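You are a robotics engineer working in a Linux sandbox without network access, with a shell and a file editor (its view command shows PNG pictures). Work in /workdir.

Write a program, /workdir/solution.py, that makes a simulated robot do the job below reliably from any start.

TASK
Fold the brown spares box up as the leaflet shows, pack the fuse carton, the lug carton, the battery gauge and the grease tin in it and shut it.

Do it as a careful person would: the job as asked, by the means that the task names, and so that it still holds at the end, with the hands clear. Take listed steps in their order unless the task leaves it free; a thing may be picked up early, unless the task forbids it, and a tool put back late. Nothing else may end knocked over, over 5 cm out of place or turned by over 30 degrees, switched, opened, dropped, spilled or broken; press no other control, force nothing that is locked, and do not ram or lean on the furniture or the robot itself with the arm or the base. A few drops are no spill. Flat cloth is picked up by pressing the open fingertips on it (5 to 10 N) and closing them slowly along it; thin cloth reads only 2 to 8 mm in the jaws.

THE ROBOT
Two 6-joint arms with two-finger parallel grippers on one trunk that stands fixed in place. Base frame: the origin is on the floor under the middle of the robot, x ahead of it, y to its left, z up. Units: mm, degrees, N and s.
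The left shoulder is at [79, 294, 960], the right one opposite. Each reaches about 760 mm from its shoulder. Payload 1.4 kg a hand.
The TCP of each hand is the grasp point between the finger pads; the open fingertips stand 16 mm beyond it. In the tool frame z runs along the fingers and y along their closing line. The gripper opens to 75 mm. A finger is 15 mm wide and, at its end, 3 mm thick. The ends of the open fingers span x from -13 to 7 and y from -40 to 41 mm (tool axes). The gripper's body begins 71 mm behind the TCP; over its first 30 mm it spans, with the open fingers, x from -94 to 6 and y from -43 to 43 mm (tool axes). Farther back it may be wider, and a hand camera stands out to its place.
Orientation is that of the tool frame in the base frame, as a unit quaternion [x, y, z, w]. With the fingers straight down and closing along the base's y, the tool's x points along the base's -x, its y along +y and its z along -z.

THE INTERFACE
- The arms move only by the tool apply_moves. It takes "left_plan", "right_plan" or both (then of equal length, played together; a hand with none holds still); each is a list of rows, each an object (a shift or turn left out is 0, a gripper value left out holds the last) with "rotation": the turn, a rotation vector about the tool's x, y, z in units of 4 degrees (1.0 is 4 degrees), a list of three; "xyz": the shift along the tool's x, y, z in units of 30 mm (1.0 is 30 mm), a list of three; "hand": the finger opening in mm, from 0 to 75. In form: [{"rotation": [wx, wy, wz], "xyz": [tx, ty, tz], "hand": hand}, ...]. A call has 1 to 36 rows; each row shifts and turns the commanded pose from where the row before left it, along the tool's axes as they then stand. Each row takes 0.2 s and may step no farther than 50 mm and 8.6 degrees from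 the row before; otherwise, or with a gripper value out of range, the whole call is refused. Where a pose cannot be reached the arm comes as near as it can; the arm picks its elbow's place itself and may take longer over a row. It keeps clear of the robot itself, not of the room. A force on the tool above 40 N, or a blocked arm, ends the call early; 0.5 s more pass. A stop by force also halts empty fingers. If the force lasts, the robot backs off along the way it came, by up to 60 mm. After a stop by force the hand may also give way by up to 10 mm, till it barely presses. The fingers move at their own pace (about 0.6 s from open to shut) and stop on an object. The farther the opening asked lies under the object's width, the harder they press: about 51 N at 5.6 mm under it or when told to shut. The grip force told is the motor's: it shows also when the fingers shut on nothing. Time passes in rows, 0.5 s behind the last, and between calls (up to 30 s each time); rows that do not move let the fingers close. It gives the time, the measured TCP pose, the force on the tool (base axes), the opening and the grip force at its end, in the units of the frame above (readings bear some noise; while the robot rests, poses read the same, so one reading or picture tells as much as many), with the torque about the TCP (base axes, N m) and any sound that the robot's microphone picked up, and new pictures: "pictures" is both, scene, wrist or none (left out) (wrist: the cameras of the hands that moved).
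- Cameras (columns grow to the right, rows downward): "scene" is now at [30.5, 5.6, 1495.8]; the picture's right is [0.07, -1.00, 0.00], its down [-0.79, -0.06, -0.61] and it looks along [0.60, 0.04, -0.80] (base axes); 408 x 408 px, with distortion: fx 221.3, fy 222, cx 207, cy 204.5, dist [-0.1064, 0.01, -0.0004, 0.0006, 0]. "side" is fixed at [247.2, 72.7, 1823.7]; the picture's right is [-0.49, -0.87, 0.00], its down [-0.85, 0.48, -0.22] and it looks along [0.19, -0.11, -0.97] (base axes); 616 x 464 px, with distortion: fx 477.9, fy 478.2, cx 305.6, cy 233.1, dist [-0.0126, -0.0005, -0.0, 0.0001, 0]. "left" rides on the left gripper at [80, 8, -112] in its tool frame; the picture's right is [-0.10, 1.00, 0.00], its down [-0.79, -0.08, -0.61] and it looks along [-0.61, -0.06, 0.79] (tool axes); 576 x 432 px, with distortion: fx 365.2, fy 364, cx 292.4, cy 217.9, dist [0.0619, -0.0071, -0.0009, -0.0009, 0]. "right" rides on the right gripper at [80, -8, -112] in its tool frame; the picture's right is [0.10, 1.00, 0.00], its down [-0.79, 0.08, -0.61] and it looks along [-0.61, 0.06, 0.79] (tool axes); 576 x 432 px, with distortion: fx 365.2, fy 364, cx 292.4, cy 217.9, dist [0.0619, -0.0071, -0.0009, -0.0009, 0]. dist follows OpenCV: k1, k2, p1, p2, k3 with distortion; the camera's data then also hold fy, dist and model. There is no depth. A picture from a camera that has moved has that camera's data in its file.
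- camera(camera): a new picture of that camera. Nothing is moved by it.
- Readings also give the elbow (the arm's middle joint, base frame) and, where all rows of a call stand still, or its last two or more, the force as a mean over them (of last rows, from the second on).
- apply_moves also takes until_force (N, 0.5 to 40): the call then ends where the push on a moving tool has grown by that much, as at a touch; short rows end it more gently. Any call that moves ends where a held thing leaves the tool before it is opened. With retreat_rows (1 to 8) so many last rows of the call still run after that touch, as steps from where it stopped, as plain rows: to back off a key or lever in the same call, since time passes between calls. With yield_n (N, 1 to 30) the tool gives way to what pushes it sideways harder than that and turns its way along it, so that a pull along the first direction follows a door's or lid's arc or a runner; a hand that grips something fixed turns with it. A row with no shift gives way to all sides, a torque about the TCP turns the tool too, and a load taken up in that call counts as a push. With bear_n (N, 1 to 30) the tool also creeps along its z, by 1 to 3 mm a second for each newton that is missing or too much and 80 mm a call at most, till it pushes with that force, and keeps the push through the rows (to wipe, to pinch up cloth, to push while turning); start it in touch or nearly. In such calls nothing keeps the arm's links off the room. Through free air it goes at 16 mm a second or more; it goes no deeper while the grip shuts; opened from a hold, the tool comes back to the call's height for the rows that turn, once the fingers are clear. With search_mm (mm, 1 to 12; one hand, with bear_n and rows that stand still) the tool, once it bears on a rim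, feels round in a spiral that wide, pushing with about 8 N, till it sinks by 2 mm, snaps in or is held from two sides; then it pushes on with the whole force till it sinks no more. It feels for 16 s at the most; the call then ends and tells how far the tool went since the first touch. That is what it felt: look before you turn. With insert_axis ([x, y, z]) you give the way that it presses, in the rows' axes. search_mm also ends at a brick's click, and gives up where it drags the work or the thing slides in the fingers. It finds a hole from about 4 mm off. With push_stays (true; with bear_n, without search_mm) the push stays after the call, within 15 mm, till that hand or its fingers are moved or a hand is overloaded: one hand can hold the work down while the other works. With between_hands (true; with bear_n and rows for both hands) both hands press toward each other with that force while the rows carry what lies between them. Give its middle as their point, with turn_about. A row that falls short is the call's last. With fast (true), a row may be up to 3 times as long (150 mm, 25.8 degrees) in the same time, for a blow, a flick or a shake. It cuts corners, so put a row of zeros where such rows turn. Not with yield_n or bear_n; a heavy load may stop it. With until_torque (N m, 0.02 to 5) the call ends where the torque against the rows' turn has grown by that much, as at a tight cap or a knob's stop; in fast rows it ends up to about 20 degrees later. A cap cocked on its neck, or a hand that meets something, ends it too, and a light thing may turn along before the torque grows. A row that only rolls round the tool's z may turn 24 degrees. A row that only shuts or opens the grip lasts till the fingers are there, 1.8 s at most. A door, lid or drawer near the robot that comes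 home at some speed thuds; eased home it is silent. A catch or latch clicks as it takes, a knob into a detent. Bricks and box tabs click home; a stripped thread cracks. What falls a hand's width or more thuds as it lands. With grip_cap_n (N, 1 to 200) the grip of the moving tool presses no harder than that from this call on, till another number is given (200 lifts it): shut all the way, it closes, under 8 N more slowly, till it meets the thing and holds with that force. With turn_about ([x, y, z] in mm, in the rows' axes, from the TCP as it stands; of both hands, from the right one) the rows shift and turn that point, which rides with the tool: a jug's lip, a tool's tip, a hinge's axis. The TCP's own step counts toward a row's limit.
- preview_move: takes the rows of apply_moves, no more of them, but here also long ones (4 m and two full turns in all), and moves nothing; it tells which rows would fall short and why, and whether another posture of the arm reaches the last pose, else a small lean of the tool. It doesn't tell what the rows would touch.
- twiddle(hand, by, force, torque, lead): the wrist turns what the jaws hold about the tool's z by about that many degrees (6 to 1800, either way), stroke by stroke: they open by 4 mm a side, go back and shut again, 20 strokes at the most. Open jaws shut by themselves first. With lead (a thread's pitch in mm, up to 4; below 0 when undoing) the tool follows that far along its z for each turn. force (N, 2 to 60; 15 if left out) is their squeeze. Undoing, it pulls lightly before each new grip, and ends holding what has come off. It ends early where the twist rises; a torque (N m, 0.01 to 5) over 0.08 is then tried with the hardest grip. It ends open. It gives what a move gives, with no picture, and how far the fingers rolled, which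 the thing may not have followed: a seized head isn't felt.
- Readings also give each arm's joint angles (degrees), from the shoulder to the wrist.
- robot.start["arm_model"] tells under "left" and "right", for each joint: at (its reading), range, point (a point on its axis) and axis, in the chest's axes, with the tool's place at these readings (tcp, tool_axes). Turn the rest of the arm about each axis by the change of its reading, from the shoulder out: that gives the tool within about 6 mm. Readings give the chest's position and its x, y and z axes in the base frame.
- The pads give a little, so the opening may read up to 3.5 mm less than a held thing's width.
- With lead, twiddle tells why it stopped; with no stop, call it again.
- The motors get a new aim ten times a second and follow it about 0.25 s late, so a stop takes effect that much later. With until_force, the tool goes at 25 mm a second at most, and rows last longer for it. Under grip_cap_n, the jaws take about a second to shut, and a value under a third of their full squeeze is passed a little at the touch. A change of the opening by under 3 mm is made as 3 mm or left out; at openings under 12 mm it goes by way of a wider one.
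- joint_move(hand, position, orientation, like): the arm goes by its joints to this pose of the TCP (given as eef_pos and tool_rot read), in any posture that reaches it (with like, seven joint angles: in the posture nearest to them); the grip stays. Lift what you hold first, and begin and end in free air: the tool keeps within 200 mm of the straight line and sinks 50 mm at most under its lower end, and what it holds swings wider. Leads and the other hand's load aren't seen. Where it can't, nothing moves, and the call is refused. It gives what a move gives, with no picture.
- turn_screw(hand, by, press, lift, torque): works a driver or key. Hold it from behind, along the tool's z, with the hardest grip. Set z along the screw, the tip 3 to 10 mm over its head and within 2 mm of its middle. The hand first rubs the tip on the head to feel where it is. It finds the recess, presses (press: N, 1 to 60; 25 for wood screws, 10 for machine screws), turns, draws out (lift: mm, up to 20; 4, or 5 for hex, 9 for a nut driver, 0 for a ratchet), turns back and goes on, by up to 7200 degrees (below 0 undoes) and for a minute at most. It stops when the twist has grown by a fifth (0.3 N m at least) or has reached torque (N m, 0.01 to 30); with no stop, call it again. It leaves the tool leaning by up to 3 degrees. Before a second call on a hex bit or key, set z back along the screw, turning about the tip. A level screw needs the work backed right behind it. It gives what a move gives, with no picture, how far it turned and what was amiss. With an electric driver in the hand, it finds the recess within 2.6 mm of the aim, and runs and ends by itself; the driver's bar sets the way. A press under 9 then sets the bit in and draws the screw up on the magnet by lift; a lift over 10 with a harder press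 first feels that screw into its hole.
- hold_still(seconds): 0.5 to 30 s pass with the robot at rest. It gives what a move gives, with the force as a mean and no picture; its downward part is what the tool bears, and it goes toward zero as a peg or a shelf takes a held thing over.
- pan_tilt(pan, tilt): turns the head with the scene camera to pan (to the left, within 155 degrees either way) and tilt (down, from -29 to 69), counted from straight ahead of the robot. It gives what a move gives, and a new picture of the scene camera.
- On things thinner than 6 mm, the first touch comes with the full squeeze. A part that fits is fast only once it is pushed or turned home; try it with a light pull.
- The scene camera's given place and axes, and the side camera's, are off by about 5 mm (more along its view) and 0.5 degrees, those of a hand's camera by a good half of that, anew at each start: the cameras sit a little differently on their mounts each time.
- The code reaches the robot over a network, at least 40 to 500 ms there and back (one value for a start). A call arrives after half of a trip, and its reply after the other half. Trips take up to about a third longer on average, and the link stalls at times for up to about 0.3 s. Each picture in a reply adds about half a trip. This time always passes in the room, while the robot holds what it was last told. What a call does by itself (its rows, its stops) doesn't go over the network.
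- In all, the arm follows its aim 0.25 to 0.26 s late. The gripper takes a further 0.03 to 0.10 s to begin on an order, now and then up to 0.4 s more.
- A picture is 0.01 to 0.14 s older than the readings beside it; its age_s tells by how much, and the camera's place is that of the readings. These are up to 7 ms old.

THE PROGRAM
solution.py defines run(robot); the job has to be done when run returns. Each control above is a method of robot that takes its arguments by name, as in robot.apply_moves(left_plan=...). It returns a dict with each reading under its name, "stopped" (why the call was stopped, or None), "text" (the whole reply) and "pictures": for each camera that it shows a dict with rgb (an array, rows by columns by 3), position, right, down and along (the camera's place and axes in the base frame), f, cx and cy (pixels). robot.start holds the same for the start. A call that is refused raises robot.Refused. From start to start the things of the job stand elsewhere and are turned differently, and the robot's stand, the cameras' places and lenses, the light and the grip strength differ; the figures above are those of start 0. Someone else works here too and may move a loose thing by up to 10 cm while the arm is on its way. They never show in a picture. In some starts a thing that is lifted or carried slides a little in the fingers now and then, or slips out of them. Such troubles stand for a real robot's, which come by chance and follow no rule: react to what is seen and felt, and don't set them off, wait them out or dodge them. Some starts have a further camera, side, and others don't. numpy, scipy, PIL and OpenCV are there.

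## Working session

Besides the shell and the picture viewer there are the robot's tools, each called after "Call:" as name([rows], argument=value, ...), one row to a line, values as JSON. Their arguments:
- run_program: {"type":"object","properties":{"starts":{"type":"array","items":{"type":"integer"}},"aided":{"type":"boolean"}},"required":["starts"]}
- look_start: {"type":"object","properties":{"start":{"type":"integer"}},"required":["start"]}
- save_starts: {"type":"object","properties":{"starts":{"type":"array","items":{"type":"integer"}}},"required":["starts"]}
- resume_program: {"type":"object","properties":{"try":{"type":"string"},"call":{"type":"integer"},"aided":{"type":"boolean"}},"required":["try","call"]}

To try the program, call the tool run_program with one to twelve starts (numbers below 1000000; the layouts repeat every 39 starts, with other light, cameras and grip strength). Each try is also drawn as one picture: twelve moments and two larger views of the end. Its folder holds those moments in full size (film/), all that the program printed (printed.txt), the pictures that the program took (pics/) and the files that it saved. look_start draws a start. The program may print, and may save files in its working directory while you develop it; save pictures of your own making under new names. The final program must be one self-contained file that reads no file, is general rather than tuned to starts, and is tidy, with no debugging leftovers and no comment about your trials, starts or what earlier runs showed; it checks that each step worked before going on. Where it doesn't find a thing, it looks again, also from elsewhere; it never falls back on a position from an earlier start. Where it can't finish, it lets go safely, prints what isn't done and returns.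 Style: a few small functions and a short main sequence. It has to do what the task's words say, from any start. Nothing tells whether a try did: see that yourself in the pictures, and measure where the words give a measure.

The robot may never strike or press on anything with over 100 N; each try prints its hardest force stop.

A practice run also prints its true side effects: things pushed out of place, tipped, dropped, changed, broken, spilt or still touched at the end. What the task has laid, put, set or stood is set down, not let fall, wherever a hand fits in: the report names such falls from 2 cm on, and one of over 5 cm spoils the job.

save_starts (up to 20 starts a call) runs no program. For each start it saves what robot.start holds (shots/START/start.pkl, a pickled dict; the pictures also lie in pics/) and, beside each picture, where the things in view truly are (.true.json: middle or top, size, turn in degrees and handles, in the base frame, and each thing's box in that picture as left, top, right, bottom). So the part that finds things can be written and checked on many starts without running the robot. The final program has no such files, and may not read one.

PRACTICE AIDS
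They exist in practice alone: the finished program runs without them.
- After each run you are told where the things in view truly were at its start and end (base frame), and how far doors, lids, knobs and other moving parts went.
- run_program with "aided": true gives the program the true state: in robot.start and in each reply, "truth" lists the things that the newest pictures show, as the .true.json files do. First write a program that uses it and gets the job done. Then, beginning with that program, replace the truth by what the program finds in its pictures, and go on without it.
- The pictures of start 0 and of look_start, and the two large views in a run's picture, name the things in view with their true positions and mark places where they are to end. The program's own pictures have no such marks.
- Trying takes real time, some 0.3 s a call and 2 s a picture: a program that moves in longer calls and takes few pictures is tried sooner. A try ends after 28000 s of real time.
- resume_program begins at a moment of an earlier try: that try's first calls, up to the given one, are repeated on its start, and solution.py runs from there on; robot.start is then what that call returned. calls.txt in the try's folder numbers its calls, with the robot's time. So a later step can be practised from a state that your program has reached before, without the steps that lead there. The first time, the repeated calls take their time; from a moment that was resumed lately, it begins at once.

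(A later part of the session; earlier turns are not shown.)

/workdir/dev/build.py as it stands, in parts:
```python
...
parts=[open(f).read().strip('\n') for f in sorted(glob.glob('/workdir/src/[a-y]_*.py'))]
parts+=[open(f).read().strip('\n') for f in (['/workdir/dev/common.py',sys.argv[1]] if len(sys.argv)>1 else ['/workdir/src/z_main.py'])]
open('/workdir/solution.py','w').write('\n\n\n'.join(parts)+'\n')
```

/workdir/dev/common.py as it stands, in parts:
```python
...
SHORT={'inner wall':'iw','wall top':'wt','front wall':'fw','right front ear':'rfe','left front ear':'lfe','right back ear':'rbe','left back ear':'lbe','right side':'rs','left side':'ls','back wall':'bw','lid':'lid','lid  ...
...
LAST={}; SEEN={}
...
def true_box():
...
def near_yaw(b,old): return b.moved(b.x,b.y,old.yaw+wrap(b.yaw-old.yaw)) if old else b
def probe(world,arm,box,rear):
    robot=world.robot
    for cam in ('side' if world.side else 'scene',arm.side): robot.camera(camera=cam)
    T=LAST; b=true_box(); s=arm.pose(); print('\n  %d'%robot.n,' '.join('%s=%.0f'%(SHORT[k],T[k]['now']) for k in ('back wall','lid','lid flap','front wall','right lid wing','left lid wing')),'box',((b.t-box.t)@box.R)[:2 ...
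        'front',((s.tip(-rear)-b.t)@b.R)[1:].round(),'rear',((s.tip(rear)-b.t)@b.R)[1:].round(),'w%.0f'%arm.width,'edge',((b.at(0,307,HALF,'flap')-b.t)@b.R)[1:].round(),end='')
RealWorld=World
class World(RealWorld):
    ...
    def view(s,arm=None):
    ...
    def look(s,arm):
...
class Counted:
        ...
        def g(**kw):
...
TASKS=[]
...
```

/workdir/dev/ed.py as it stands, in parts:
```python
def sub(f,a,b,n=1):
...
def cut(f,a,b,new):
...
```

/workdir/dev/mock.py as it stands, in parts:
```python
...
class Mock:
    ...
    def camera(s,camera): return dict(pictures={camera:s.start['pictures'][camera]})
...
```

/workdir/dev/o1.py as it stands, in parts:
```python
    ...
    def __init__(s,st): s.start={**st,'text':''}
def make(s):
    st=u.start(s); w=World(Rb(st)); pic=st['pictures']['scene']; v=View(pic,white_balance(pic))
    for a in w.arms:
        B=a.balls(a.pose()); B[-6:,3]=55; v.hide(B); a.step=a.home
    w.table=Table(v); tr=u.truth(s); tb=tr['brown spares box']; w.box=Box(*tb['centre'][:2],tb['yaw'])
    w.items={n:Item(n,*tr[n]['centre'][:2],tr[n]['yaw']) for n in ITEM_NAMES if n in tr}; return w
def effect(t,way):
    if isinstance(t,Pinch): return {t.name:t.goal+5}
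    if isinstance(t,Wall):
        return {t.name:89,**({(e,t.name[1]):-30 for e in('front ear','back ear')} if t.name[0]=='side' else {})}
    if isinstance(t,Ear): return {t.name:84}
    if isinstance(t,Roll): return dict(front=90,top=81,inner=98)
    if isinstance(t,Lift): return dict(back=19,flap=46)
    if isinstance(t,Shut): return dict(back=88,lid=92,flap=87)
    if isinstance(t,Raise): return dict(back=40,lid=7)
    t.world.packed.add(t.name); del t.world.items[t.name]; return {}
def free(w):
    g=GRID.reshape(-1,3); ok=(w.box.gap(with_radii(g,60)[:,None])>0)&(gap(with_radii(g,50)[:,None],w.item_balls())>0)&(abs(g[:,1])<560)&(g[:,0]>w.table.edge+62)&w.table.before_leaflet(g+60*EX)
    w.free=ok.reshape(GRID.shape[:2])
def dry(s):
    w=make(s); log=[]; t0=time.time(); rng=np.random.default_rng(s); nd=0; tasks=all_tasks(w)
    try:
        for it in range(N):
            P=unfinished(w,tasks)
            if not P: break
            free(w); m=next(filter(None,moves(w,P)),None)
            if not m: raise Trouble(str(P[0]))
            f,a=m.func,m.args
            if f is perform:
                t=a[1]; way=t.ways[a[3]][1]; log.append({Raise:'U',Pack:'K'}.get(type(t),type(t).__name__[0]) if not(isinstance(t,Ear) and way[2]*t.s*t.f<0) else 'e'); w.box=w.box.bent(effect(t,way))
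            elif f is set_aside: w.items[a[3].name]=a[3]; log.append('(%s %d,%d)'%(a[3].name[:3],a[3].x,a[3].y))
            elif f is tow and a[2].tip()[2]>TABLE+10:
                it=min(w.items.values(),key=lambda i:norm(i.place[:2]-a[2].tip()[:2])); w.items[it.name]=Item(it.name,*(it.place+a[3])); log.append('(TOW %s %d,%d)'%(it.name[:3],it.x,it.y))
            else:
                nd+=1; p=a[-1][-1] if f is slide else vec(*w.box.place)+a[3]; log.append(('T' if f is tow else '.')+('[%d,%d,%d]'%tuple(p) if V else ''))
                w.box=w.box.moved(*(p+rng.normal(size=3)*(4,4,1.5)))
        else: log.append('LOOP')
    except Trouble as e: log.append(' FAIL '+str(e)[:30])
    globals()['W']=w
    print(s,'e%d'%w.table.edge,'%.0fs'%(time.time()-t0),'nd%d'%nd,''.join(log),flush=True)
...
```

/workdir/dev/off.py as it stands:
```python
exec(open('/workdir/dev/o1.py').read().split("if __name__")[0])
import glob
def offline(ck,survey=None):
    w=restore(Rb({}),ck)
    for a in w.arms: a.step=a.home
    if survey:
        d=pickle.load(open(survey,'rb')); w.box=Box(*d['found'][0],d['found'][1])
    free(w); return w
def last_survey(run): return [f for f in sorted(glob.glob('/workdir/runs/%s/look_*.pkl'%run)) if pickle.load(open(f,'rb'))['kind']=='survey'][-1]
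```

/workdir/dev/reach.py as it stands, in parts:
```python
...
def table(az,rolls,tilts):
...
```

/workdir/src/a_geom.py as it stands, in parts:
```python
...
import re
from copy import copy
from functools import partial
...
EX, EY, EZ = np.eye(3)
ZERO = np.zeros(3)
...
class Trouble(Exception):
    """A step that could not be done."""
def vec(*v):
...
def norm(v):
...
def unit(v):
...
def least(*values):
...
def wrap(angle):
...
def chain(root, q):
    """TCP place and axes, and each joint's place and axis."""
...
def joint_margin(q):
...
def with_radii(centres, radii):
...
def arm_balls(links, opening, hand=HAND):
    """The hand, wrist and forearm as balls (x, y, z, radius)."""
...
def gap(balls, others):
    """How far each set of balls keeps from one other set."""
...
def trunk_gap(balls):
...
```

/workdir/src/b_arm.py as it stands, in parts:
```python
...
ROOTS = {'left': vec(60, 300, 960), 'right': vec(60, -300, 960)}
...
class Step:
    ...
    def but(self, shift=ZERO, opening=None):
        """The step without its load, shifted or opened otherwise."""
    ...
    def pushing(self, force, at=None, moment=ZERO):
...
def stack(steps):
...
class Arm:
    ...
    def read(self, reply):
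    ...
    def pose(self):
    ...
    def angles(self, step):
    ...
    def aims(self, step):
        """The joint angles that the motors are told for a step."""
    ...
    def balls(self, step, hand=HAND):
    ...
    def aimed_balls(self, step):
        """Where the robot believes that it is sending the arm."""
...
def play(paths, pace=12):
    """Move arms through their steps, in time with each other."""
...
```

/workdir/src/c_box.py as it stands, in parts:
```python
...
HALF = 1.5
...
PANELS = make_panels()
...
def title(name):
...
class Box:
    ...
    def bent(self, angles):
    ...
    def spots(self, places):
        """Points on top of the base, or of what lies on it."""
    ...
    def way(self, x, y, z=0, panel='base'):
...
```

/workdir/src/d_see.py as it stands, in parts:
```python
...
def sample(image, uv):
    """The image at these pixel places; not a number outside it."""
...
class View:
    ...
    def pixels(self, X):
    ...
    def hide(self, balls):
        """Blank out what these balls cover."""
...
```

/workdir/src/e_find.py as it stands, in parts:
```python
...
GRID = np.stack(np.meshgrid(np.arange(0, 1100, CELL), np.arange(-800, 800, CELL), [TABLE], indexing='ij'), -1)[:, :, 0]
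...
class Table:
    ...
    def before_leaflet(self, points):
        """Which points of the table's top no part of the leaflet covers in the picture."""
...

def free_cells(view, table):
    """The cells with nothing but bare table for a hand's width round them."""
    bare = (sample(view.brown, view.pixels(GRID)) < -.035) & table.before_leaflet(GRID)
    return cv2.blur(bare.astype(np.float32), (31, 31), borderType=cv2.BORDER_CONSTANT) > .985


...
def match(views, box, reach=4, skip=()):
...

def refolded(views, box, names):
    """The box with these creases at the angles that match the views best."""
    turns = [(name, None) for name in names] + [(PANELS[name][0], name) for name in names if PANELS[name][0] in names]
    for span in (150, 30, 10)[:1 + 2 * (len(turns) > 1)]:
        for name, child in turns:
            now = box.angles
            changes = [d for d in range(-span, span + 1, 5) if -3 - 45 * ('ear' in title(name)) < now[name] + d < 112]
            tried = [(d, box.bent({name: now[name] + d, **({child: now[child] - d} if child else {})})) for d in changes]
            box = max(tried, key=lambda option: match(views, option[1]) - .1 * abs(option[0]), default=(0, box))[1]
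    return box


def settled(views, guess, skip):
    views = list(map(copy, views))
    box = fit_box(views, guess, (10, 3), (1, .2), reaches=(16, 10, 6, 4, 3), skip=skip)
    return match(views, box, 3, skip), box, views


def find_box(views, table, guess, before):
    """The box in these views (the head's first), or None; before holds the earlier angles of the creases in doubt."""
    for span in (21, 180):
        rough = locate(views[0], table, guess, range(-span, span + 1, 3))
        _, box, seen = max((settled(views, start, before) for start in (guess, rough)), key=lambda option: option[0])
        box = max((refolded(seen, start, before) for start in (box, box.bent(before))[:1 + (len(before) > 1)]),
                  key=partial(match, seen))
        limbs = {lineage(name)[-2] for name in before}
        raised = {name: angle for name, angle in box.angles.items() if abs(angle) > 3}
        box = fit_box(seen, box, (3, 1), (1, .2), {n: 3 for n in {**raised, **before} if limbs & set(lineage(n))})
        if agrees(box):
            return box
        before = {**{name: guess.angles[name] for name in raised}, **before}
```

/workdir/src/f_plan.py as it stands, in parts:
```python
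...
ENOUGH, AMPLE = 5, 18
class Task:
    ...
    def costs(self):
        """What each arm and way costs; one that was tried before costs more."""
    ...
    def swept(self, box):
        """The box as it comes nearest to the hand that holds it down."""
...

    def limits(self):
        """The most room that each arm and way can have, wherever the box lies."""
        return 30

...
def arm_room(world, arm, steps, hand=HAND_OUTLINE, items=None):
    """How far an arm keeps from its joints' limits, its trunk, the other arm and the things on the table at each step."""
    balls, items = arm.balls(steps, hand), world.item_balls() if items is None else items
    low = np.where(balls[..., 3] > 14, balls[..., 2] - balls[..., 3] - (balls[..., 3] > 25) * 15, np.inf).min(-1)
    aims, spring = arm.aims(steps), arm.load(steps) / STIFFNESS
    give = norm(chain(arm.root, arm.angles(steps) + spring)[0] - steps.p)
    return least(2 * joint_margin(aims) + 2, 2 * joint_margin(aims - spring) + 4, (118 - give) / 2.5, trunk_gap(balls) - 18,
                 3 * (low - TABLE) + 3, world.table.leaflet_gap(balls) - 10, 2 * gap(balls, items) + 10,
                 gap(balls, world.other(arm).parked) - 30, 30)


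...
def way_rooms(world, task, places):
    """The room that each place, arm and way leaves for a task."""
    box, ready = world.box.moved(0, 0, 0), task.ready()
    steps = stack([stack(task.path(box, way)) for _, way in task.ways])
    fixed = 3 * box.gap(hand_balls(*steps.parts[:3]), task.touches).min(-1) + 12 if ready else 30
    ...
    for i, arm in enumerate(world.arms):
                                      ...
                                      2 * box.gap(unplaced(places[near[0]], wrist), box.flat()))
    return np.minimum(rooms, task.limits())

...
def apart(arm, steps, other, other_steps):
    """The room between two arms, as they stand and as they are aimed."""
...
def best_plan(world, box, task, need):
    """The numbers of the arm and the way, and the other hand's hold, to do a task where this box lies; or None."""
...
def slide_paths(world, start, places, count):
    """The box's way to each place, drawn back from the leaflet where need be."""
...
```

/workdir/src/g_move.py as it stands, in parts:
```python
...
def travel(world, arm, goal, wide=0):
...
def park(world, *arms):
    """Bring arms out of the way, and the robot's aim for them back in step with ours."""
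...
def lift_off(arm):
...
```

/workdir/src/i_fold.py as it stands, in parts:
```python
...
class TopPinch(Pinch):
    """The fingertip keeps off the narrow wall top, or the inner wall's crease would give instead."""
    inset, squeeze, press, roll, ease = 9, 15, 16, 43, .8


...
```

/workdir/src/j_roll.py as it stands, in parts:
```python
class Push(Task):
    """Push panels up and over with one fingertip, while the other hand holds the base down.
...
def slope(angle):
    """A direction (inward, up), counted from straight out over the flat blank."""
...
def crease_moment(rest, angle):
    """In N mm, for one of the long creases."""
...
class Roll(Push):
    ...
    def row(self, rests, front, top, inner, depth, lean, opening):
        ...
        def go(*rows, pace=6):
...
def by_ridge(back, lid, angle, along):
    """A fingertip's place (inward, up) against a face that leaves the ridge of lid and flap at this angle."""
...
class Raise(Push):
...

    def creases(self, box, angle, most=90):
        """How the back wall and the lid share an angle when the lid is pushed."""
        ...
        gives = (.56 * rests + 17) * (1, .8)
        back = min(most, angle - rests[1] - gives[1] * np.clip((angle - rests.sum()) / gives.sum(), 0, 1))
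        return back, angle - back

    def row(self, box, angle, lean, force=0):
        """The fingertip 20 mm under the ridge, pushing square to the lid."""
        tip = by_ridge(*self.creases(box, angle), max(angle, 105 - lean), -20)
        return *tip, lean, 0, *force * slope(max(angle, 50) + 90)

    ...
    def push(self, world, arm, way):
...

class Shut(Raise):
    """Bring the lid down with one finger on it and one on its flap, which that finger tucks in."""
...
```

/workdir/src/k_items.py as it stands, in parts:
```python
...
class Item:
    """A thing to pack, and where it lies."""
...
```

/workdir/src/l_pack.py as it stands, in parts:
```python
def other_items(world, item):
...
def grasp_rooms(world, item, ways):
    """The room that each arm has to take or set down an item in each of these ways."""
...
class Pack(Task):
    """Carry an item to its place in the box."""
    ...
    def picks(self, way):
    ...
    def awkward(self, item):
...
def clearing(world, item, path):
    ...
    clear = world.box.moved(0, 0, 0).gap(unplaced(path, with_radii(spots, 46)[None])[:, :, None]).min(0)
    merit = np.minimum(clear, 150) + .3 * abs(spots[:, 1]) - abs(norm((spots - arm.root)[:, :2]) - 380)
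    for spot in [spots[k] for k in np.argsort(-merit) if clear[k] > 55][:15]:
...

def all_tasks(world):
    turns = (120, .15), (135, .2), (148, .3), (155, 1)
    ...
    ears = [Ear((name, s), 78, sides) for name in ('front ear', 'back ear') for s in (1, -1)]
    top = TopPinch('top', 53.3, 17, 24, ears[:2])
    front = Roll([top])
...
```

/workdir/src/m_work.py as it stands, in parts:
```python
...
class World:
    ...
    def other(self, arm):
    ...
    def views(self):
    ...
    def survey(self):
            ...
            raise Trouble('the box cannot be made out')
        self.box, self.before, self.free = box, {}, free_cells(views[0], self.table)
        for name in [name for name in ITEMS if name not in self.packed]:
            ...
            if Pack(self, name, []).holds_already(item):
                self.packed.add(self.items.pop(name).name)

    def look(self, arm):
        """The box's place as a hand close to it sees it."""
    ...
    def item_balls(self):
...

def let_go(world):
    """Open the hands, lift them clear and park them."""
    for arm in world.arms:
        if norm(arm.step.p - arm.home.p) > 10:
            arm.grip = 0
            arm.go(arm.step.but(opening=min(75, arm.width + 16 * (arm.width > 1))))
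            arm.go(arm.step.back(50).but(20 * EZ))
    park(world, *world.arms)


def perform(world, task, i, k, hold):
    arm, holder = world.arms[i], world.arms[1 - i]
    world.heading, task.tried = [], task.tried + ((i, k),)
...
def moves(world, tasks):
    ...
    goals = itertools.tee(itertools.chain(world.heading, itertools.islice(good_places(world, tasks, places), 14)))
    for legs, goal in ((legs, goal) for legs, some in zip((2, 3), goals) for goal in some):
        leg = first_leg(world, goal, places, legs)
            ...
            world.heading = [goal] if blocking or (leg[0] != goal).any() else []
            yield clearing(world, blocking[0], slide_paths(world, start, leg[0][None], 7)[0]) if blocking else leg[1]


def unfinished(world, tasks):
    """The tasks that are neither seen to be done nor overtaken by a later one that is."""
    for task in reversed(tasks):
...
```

```bash
cd /workdir && cp -r src old/src_ctx13 && cd dev && python3 - <<'EOF'
exec(open('ed.py').read())
f='j_roll.py'
sub(f,'''    def row(self, box, angle, lean, force=0):
        """The fingertip 20 mm under the ridge, pushing square to the lid."""
        tip = by_ridge(*self.creases(box, angle), max(angle, 105 - lean), -20)
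''','''    def row(self, box, angle, lean, force=0):
        """The fingertip 20 mm under the ridge, pushing square to the lid."""
        tip = by_ridge(*self.creases(box, angle), max(angle, 105 - lean), -20)
''')
sub(f,"def creases(self, box, angle, most=90):","def creases(self, box, angle):")
sub(f,"back = min(most, angle","back = min(90, angle")
cut(f,"class Shut(Raise):",None,'''class Tuck(Push):
    """A fingertip from the front bends the flap of the lowered lid, and leads its edge in behind the front wall."""
    end, touches = 1, list(PANELS)
    ways = [(.15 * abs(tilt) + .1 * abs(lean - 45), (outer, tilt, lean))
            for outer in (1, -1) for tilt in (0, 15, -15, 30, -30) for lean in (45, 33)]
    # the angles of lid and flap
    STATES = (158, 30), (158, 62), (158, 76), (159, 88), (159.5, 98), (163.5, 98), (167.5, 98)

    def at(self, box, way, angle, flap):
        rest = box.angles['flap']
        back, flap = np.interp(flap, (60, 90), (89, 86)), max(flap, rest)
        tip = by_ridge(back, angle - back, angle + flap, 25) + vec(2, 0)
        toward = unit(48.1 * slope(back) - tip)
        force = toward * (.5 + .9 * crease_moment(rest, flap) / 25 / (toward @ slope(angle + flap + 90)))
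        return self.step(box, (0, *way[:2]), *tip, -way[2], 0, *force)

    def path(self, box, way):
        steps = [self.at(box, way, *state) for state in self.STATES]
        return [steps[0].back(60), steps[0].back(12)] + steps


class Shut(Raise):
    """Bring the lid down and press on its hinge, which anchors the box while the other hand tucks the flap in."""
    touches = 'back', 'lid', 'flap', 'top', 'inner', 'front', ('wing', 1), ('wing', -1)
    ways = [way for way in Push.ways if not way[1][0]]
    expected, farthest, held, result = (40, 7), 125, -6, {'back': 88, 'lid': 93, 'flap': 86}
    # the lid's angle; the hand's lean and opening, and its force halfway along the lid
    DOWN = (116, 25, 20, 3, -1.5), (125, 25, 56, 2.2, -3.5), (138, 25, 56, 1.6, -3.2), (149, 25, 56, 1.1, -3.3), (158, 22, 56, .8, -3.4)

    def __str__(self):
        return 'shutting the lid'

    def done(self, box):
        return box.angles['back'] + box.angles['lid'] > 172

    def astride(self, box, way, angle, opening, front, rear):
        """Both fingertips on the lid, the rear one by the hinge, pressing with these forces."""
        step = self.step(box, way, *by_ridge(88, angle - 88, angle, opening - 127), 180 - angle, opening, 1.5, -front)
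        return step.pushing(-rear * EZ, step.tip(way[1]))

    def path(self, box, way):
        rows = [(*by_ridge(*self.creases(box, angle), angle, -71), *rest) for angle, *rest in self.DOWN]
        return super().path(box, way) + [self.step(box, way, *row) for row in rows] + [
            self.astride(box, way, *state) for state in ((160, 56, 1, 15), (168, 56, 1, 15), (182, 56, 10, 6))]

    def limits(self, world, places):
        return way_rooms(world, Tuck(), places).max(2)[:, ::-1, None]

    def holds(self, way):
        return [(x, y, 19) for y in (-20, -34) for x in (-32, 32, -48, 48)]

    def tucking_way(self, world, arm, anchor):
        tuck, i = Tuck(), world.arms.index(arm)
        near = [apart(arm, stack(tuck.path(world.box, way)), world.other(arm), anchor).min() for _, way in tuck.ways]
        rooms = np.minimum(way_rooms(world, tuck, vec(*world.box.place)[None])[0, i], np.add(near, 12))
        return tuck.ways[np.argmax(rooms - tuck.costs()[i])][1]

    def tuck(self, world, arm, way, helper, helper_way):
        """Gives whether the flap's edge went in."""
        box, trim = world.box, ZERO
        steps = Tuck().path(box, helper_way)
        opening = np.clip(norm((arm.pose().tip(-way[1]) - box.at(0, 76.5, 51)) @ box.R * (0, 1, 1)) - 16, 40, 66)
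        arm.go(*(self.astride(box, way, 158, opening, *forces) for forces in ((3.4, 0), (2, 7))), pace=4)
        anchored = arm.pose().tip(way[1])
        probe(world, arm, box, way[1], helper)
        helper.go(steps[1], pace=10)
        for (angle, flap), step in zip(Tuck.STATES, steps[2:]):
            anchor = self.astride(box, way, angle, opening, 1, np.interp(flap, (40, 80), (9, 15)))
            for _ in range(5):
                play({arm: [anchor], helper: [step.but(trim).pushing(step.force)]}, 4)
                slid = max(0, (arm.pose().tip(way[1]) - anchored) @ box.R[:, 1] - 3.5)
                short = (step.tip() - helper.pose().tip()) @ box.R + slid * EY
                probe(world, arm, box, way[1], helper, short)
                if flap < 90 or short[1] < 1.5 and abs(short[2]) < 4:
                    break
                trim = trim + box.way(0, *short[1:].clip(-5, 8))
        inside = short[1] < 4 and short[2] > -7
        play({arm: [self.astride(box, way, 168, opening, 1 + 6 * inside, 9)] * 2,
              helper: [step.but(trim).pushing(step.force), step.but(box.way(0, -14, 8))]}, 5)
        probe(world, arm, box, way[1], helper)
        helper.go(steps[0])
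        if inside:
            arm.go(*(self.astride(box, way, angle, opening, 10, 6) for angle in (169, 182, 182, 182)), pace=4)
        probe(world, arm, box, way[1], helper)
        return inside

    def do(self, world, arm, way, hold):
        box, helper = self.push(world, arm, way), world.other(arm)
        *down, anchor, _, _ = self.path(box, way)[-len(self.DOWN) - 3:]
        arm.go(*down[:2], pace=6)
        probe(world, arm, box, way[1], helper)
        helper.go(helper.step.but(), pace=4)
        helper.go(helper.step.back(55))
        world.box = self.swept(box)
        helper_way = self.tucking_way(world, helper, anchor)
        travel(world, helper, Tuck().path(box, helper_way)[0])
        probe(world, arm, box, way[1], helper)
        arm.go(*down[2:], pace=6)
        world.box = box.bent({'back': 88, 'lid': 70})
        world.look(helper)
        probe(world, arm, box, way[1], helper)
        inside = self.tuck(world, arm, way, helper, helper_way)
        world.box = world.box.bent({'back': 88, 'lid': 70})
        park(world, helper)
        if not inside:
            arm.go(*(step.but() for step in down[:0:-1]), down[0].but(box.way(0, 50, 20)), pace=8)
            world.box = world.box.bent({'back': 52, 'lid': 50})
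            raise Trouble('the flap did not go in')
        lift_off(arm)
''')
sub('f_plan.py','''    def limits(self):
        """The most room that each arm and way can have, wherever the box lies."""''','''    def limits(self, world, places):
        """The most room that each place, arm and way can have, for the sake of what else is to be done."""''')
sub('f_plan.py',"task.limits())","task.limits(world, places))")
sub('l_pack.py','''    def limits(self):
        item = self.world.items[self.name]
        return np.transpose([grasp_rooms(self.world, item, self.picks(way)).max(1) for _, way in self.ways])''','''    def limits(self, world, places):
        return np.transpose([grasp_rooms(world, world.items[self.name], self.picks(way)).max(1) for _, way in self.ways])''')
# trunk: also as aimed
sub('f_plan.py',"""    return least(2 * joint_margin(aims) + 2, 2 * joint_margin(aims - spring) + 4, (118 - give) / 2.5, trunk_gap(balls) - 18,
""","""    return least(2 * joint_margin(aims) + 2, 2 * joint_margin(aims - spring) + 4, (118 - give) / 2.5, trunk_gap(balls) - 18,
                 trunk_gap(arm_balls(chain(ROOTS[arm.side], aims), steps.opening, hand)) - 12,
""")
# top pinch between the ears
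sub('i_fold.py',"""    inset, squeeze, press, roll, ease = 9, 15, 16, 43, .8
""","""    inset, squeeze, press, roll, ease = 9, 15, 16, 42, .8

    def __init__(self, ears):
        super().__init__('top', 53.3, 17, 0, ears)
        self.ways, self.touches = [(0, (24, -1)), (0, (-24, 1))], self.touches + [ear.name for ear in ears]
""")
sub('i_fold.py','''or the inner wall's crease would give instead."""''','''or the inner wall's crease would give; the hand rolls between the ears."""''')
sub('l_pack.py',"TopPinch('top', 53.3, 17, 24, ears[:2])","TopPinch(ears[:2])")
# plausible ranges
f='e_find.py'
cut(f,"def refolded(","def settled",'''def refolded(views, box, ranges):
    """The box with some creases at those angles of their ranges that match the views best."""
    turns = [(name, None) for name in ranges] + [(PANELS[name][0], name) for name in ranges if PANELS[name][0] in ranges]
    for span in (150, 30, 10)[:1 + 2 * (len(turns) > 1)]:
        for name, child in turns:
            now, (low, high) = box.angles, np.clip(ranges[name], -3 - 45 * ('ear' in title(name)), 112)
            changes = [d for d in range(-span, span + 1, 5) if low < now[name] + d < high]
            tried = [(d, box.bent({name: now[name] + d, **({child: now[child] - d} if child else {})})) for d in changes]
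            box = max(tried, key=lambda option: match(views, option[1]) - .1 * abs(option[0]), default=(0, box))[1]
    return box


''')
sub(f,"""        box = max((refolded(seen, start, before) for""","""        ranges = {name: np.sort((angle, guess.angles[name])) + vec(-span, span + 14) for name, angle in before.items()}
        box = max((refolded(seen, start, ranges) for""")
sub(f,'''def free_cells(view, table):
    """The cells with nothing but bare table for a hand's width round them."""
    bare = (sample(view.brown, view.pixels(GRID)) < -.035) & table.before_leaflet(GRID)
    return cv2.blur(bare.astype(np.float32), (31, 31), borderType=cv2.BORDER_CONSTANT) > .985''','''def free_cells(view, table, items):
    """The cells with nothing round them but bare table and these items."""
    bare = (sample(view.brown, view.pixels(GRID)) < -.035) | (gap(with_radii(GRID, 10)[:, :, None], items) < 0)
    bare &= table.before_leaflet(GRID - 10 * EX)
    return cv2.blur(bare.astype(np.float32), (23, 23), borderType=cv2.BORDER_CONSTANT) > .985''')
f='m_work.py'
sub(f,"self.box, self.before, self.free = box, {}, free_cells(views[0], self.table)","self.box, self.before = box, {}")
sub(f,"""                self.packed.add(self.items.pop(name).name)
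""","""                self.packed.add(self.items.pop(name).name)
        self.free = free_cells(views[0], self.table, self.item_balls())
""")
cut(f,"def let_go(","def perform",'''def let_go(world):
    """Open the hands, lift them clear and park them."""
    for arm in world.arms:
        if norm(arm.step.p - arm.home.p) > 10:
            arm.grip, opening = 0, min(75, arm.width + 16 * (arm.width > 1))
            for distance, pace in ((0, 12), (25, 12), (25, 30)):
                with suppress(Trouble):
                    arm.go(arm.step.back(distance).but(.4 * distance * EZ, opening), pace=pace)
    park(world, *world.arms)


''')
sub('a_geom.py',"from copy import copy","from contextlib import suppress\nfrom copy import copy")
sub(f,"""    for legs, goal in ((legs""","""    shoves = []
    for legs, goal in ((legs""")
sub(f,"""slide_paths(world, start, leg[0][None], 7)[0]) if blocking else leg[1]
""","""slide_paths(world, start, leg[0][None], 7)[0]) if blocking else leg[1]
            shoves.append(leg[1])
    world.heading = []
    yield from shoves
""")
f='l_pack.py'
cut(f,"    merit = np.minimum(clear, 150)","def all_tasks",'''    clear = np.minimum(clear, gap(with_radii(spots, 0)[:, None], other_items(world, item)))
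    merit = np.minimum(clear, 150) + .3 * abs(spots[:, 1]) - abs(norm((spots - arm.root)[:, :2]) - 380)
    for need, spot in itertools.product((AMPLE, ENOUGH), [spots[k] for k in np.argsort(-merit) if clear[k] > 55][:15]):
        for yaw in range(0, 180, 30):
            there = Item(item.name, *spot[:2], yaw)
            room = grasp_rooms(world, there, ways)[i]
            if room.max() > need and (need < AMPLE or not Pack(world, item.name, []).awkward(there)):
                return partial(set_aside, world, arm, ways, there, ways[room.argmax()])


''')
f='dev/common.py'
cut(f,"def probe(","RealWorld=",'''def probe(world,arm,box,rear,helper,short=None):
    robot=world.robot
    robot.camera(camera='side' if world.side else 'scene')
    T=LAST; b=true_box(); s=arm.pose(); at=lambda p:((p-b.t)@b.R)[1:].round()
    print('\\n  %d'%robot.n,' '.join('%s%.0f'%(SHORT[k]*(k in robot.fresh) or '?',T[k]['now']) for k in ('back wall','lid','lid flap')),'box',((b.t-box.t)@box.R)[:2].round(),'%.0f'%wrap(b.yaw-box.yaw),
        'A',at(s.tip(-rear)),at(s.tip(rear)),'B',at(helper.pose().tip()),'edge',at(b.at(0,307,HALF,'flap')),'' if short is None else short.round(),end='')
''')
f='dev/o1.py'
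sub(f,"B=a.balls(a.pose()); B[-6:,3]=55; v.hide(B); a.step=a.home","B=a.balls(a.pose()); B[-6:,3]=55; v.hide(B); a.step=a.home\n        if SHAKE: a.root=ROOTS[a.side]+SHAKE.normal(size=3)*(13,6,2)-5*EX; a.offset=SHAKE.normal(size=6)*(.6,.6,.4,2.5,2,3)+(0,-.9,-.6,0,0,0)")
sub(f,"def make(s):","SHAKE=None\ndef make(s):")
sub(f,"    w=make(s); log=[]","    globals()['SHAKE']=np.random.default_rng(s); w=make(s%39); log=[]")
sub(f,"return {t.name:89,","return {t.name:rng.uniform(88,94),")
sub(f,"return {t.name:84}","return {t.name:rng.uniform(81,92)}")
sub(f,"def effect(t,way):","def effect(t,way,rng=np.random.default_rng(0)):")
sub(f,"&(abs(g[:,1])<560)&(g[:,0]>w.table.edge+62)","&(abs(g[:,1])<480)&(g[:,0]>np.where(abs(g[:,1])>350,max(400,w.table.edge+58),w.table.edge+58))")
sub(f,"(gap(with_radii(g,50)[:,None],w.item_balls())>0)&","")
sub(f,"w.box.gap(with_radii(g,60)","w.box.gap(with_radii(g,48)")
EOF
cat > x.py <<'EOF'
exec(open('off.py').read())
w=offline('070s8_118'); t=TASKS[1]; a=w.arms[0]; st=stack(t.path(w.box,(24,-1))); print(trunk_gap(a.balls(st)),trunk_gap(a.aimed_balls(st)),arm_room(w,a,st))
w=offline('070s12_688'); t=TASKS[-1]; unfinished(w,TASKS); pl=vec(*w.box.place)[None]
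print(way_rooms(w,t,pl).round(),way_rooms(w,Tuck(),pl).round()); plan=best_plan(w,w.box,t,5); print(plan)
i,k,h=plan; arm,helper=w.arms[i],w.arms[1-i]; way=t.ways[k][1]; anchor=t.path(w.box,way)[-3]; b=w.box
print([apart(helper, stack(Tuck().path(b, wy)), arm, anchor).min().round() for _,wy in Tuck.ways]); hw=t.tucking_way(w,helper,anchor); print(hw)
for s in Tuck().path(b,hw): print((s.tip()-b.t)@b.R,s.force@b.R,norm(chain(helper.root,helper.aims(s))[0]-s.p).round())
for s in t.path(b,way): print((s.tip(-way[1])-b.t)@b.R,(s.tip(way[1])-b.t)@b.R,s.force@b.R)
EOF
OMP_NUM_THREADS=1 python3 x.py | sed 's/np.float64//g; s/array//g' | cut -c1-300
```

```text
[ 51.2  52.4 128. ] [ 43.5  13.6 132.3] [30.   1.6 23.1]
[[[-99. -99. -99. -99. -99. -99.]
  [-99. -99. -99.  27. -99.  20.]]] [[[-99. -99. -99. -99. -99. -99. -99. -99. -99. -99.  30.  30.   2.   2.  30.  30. -99. -99.  30.  30.]
  [-99. -99. -99. -99. -99. -99. -99. -99. -99. -99. -99. -99. -99. -99. -99. -99. -99. -99. -99. -99.]]]
(np.int64(1), np.int64(3), <__main__.Step object at 0x7fb25b88b850>)
[(35.0), (24.0), (36.0), (26.0), (32.0), (21.0), (35.0), (26.0), (27.0), (18.0), (41.0), (33.0), (38.0), (31.0), (43.0), (33.0), (36.0), (32.0), (41.0), (31.0)]
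(-1, 0, 45)
[   0.  -122.7  139.4] [0. 0. 0.] 8.0
[  0.  -88.8 105.4] [0. 0. 0.] 8.0
[  0.  -80.3  97. ] [ 0.   0.5 -0.1] 8.0
[  0.  -77.1  90.4] [-0.   4.4 -1.2] 13.0
[  0.  -72.   85.7] [-0.   7.  -1.7] 20.0
[  0.  -67.3  80. ] [ 0.   9.1 -1.9] 27.0
[  0.  -63.4  76.9] [ 0.   9.  -1.7] 27.0
[  0.  -64.9  66.9] [-0.   9.1 -1.1] 29.0
[  0.  -65.6  56.8] [-0.   9.1 -0.5] 31.0
[ -0. 255. 152.] [  0.  257.2 150. ] [0. 0. 0.]
[ -0. 230. 122.] [ -0.  232.2 120. ] [0. 0. 0.]
[  0. 200. 122.] [  0.  202.2 120. ] [-0.  -0.7  0. ]
[ -0.  166.8 146.8] [ -0.  169.1 144.9] [-0.  -1.4  0.8]
[ -0.  109.6 168.4] [ -0.  112.2 166.8] [ 0.  -1.6  0.2]
[ -0.   60.6 170.1] [ -0.   63.3 168.8] [-0.  -1.6 -0.3]
[  0.   25.3 161.5] [ -0.   28.  160.2] [ 0.  -1.4 -0.7]
[  0.   47.6 115.6] [  0.   68.5 105.9] [-0.  -3.  -1.5]
[  0.   37.7 110.3] [ 0.  91.1 85.4] [-0.  -2.2 -3.5]
[  0.  25. 100.] [ 0.  78.5 75.1] [-0.  -1.6 -3.2]
[-0.  16.3 89.3] [ 0.  69.8 64.3] [-0.  -1.1 -3.3]
[-0.  10.9 79.4] [-0.  65.6 57.3] [-0.  -0.8 -3.4]
[ 0.  11.5 77. ] [-0.  67.  56.8] [ -0.   -1.5 -16. ]
[-0.   8.4 67.5] [-0.  66.1 55.2] [ -0.   -1.5 -16. ]
[ 0.   6.1 50.1] [ 0.  65.1 52.1] [ -0.   -1.5 -16. ]
```

```bash
cd /workdir && wc -l src/*.py && ls dev
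```

```text
   181 src/a_geom.py
   170 src/b_arm.py
   143 src/c_box.py
   205 src/d_see.py
   106 src/e_find.py
   177 src/f_plan.py
    56 src/g_move.py
    75 src/h_cal.py
   265 src/i_fold.py
   297 src/j_roll.py
    88 src/k_items.py
   169 src/l_pack.py
   160 src/m_work.py
    31 src/n_start.py
    15 src/z_main.py
  2138 total
L.py
M.py
S.py
__pycache__
avg.npy
avg.py
build.py
cal
ck
common.py
ed.py
errfit.py
fitlog.py
fits.pkl
fric.py
kin.py
lib.py
lp.py
mock.py
mont.py
o1.py
o2.py
o3.py
o4.py
o5.py
o6.py
o7.py
off.py
offcal.py
p
pb.py
pl.py
prev.pkl
prev.py
q
r2.py
r3.py
reach.py
rect.py
rl.py
stiff.py
t1.py
t10.py
t11.py
t12.py
t13.py
t14.py
t15.py
t16.py
t17.py
t18.py
t19.py
t2.py
t20.py
t21.py
t22.py
t23.py
t24.py
t25.py
t26.py
t3.py
t4.py
t5.py
t6.py
t7.py
t8.py
t9.py
tables.pkl
tips.py
u.py
v1.py
v12.py
v13.py
v2.py
v3.py
v4.py
v5.py
v6.py
v7.py
v8.py
vis.py
w1.py
w2.py
w3.py
w4.py
w5.py
x.py
```

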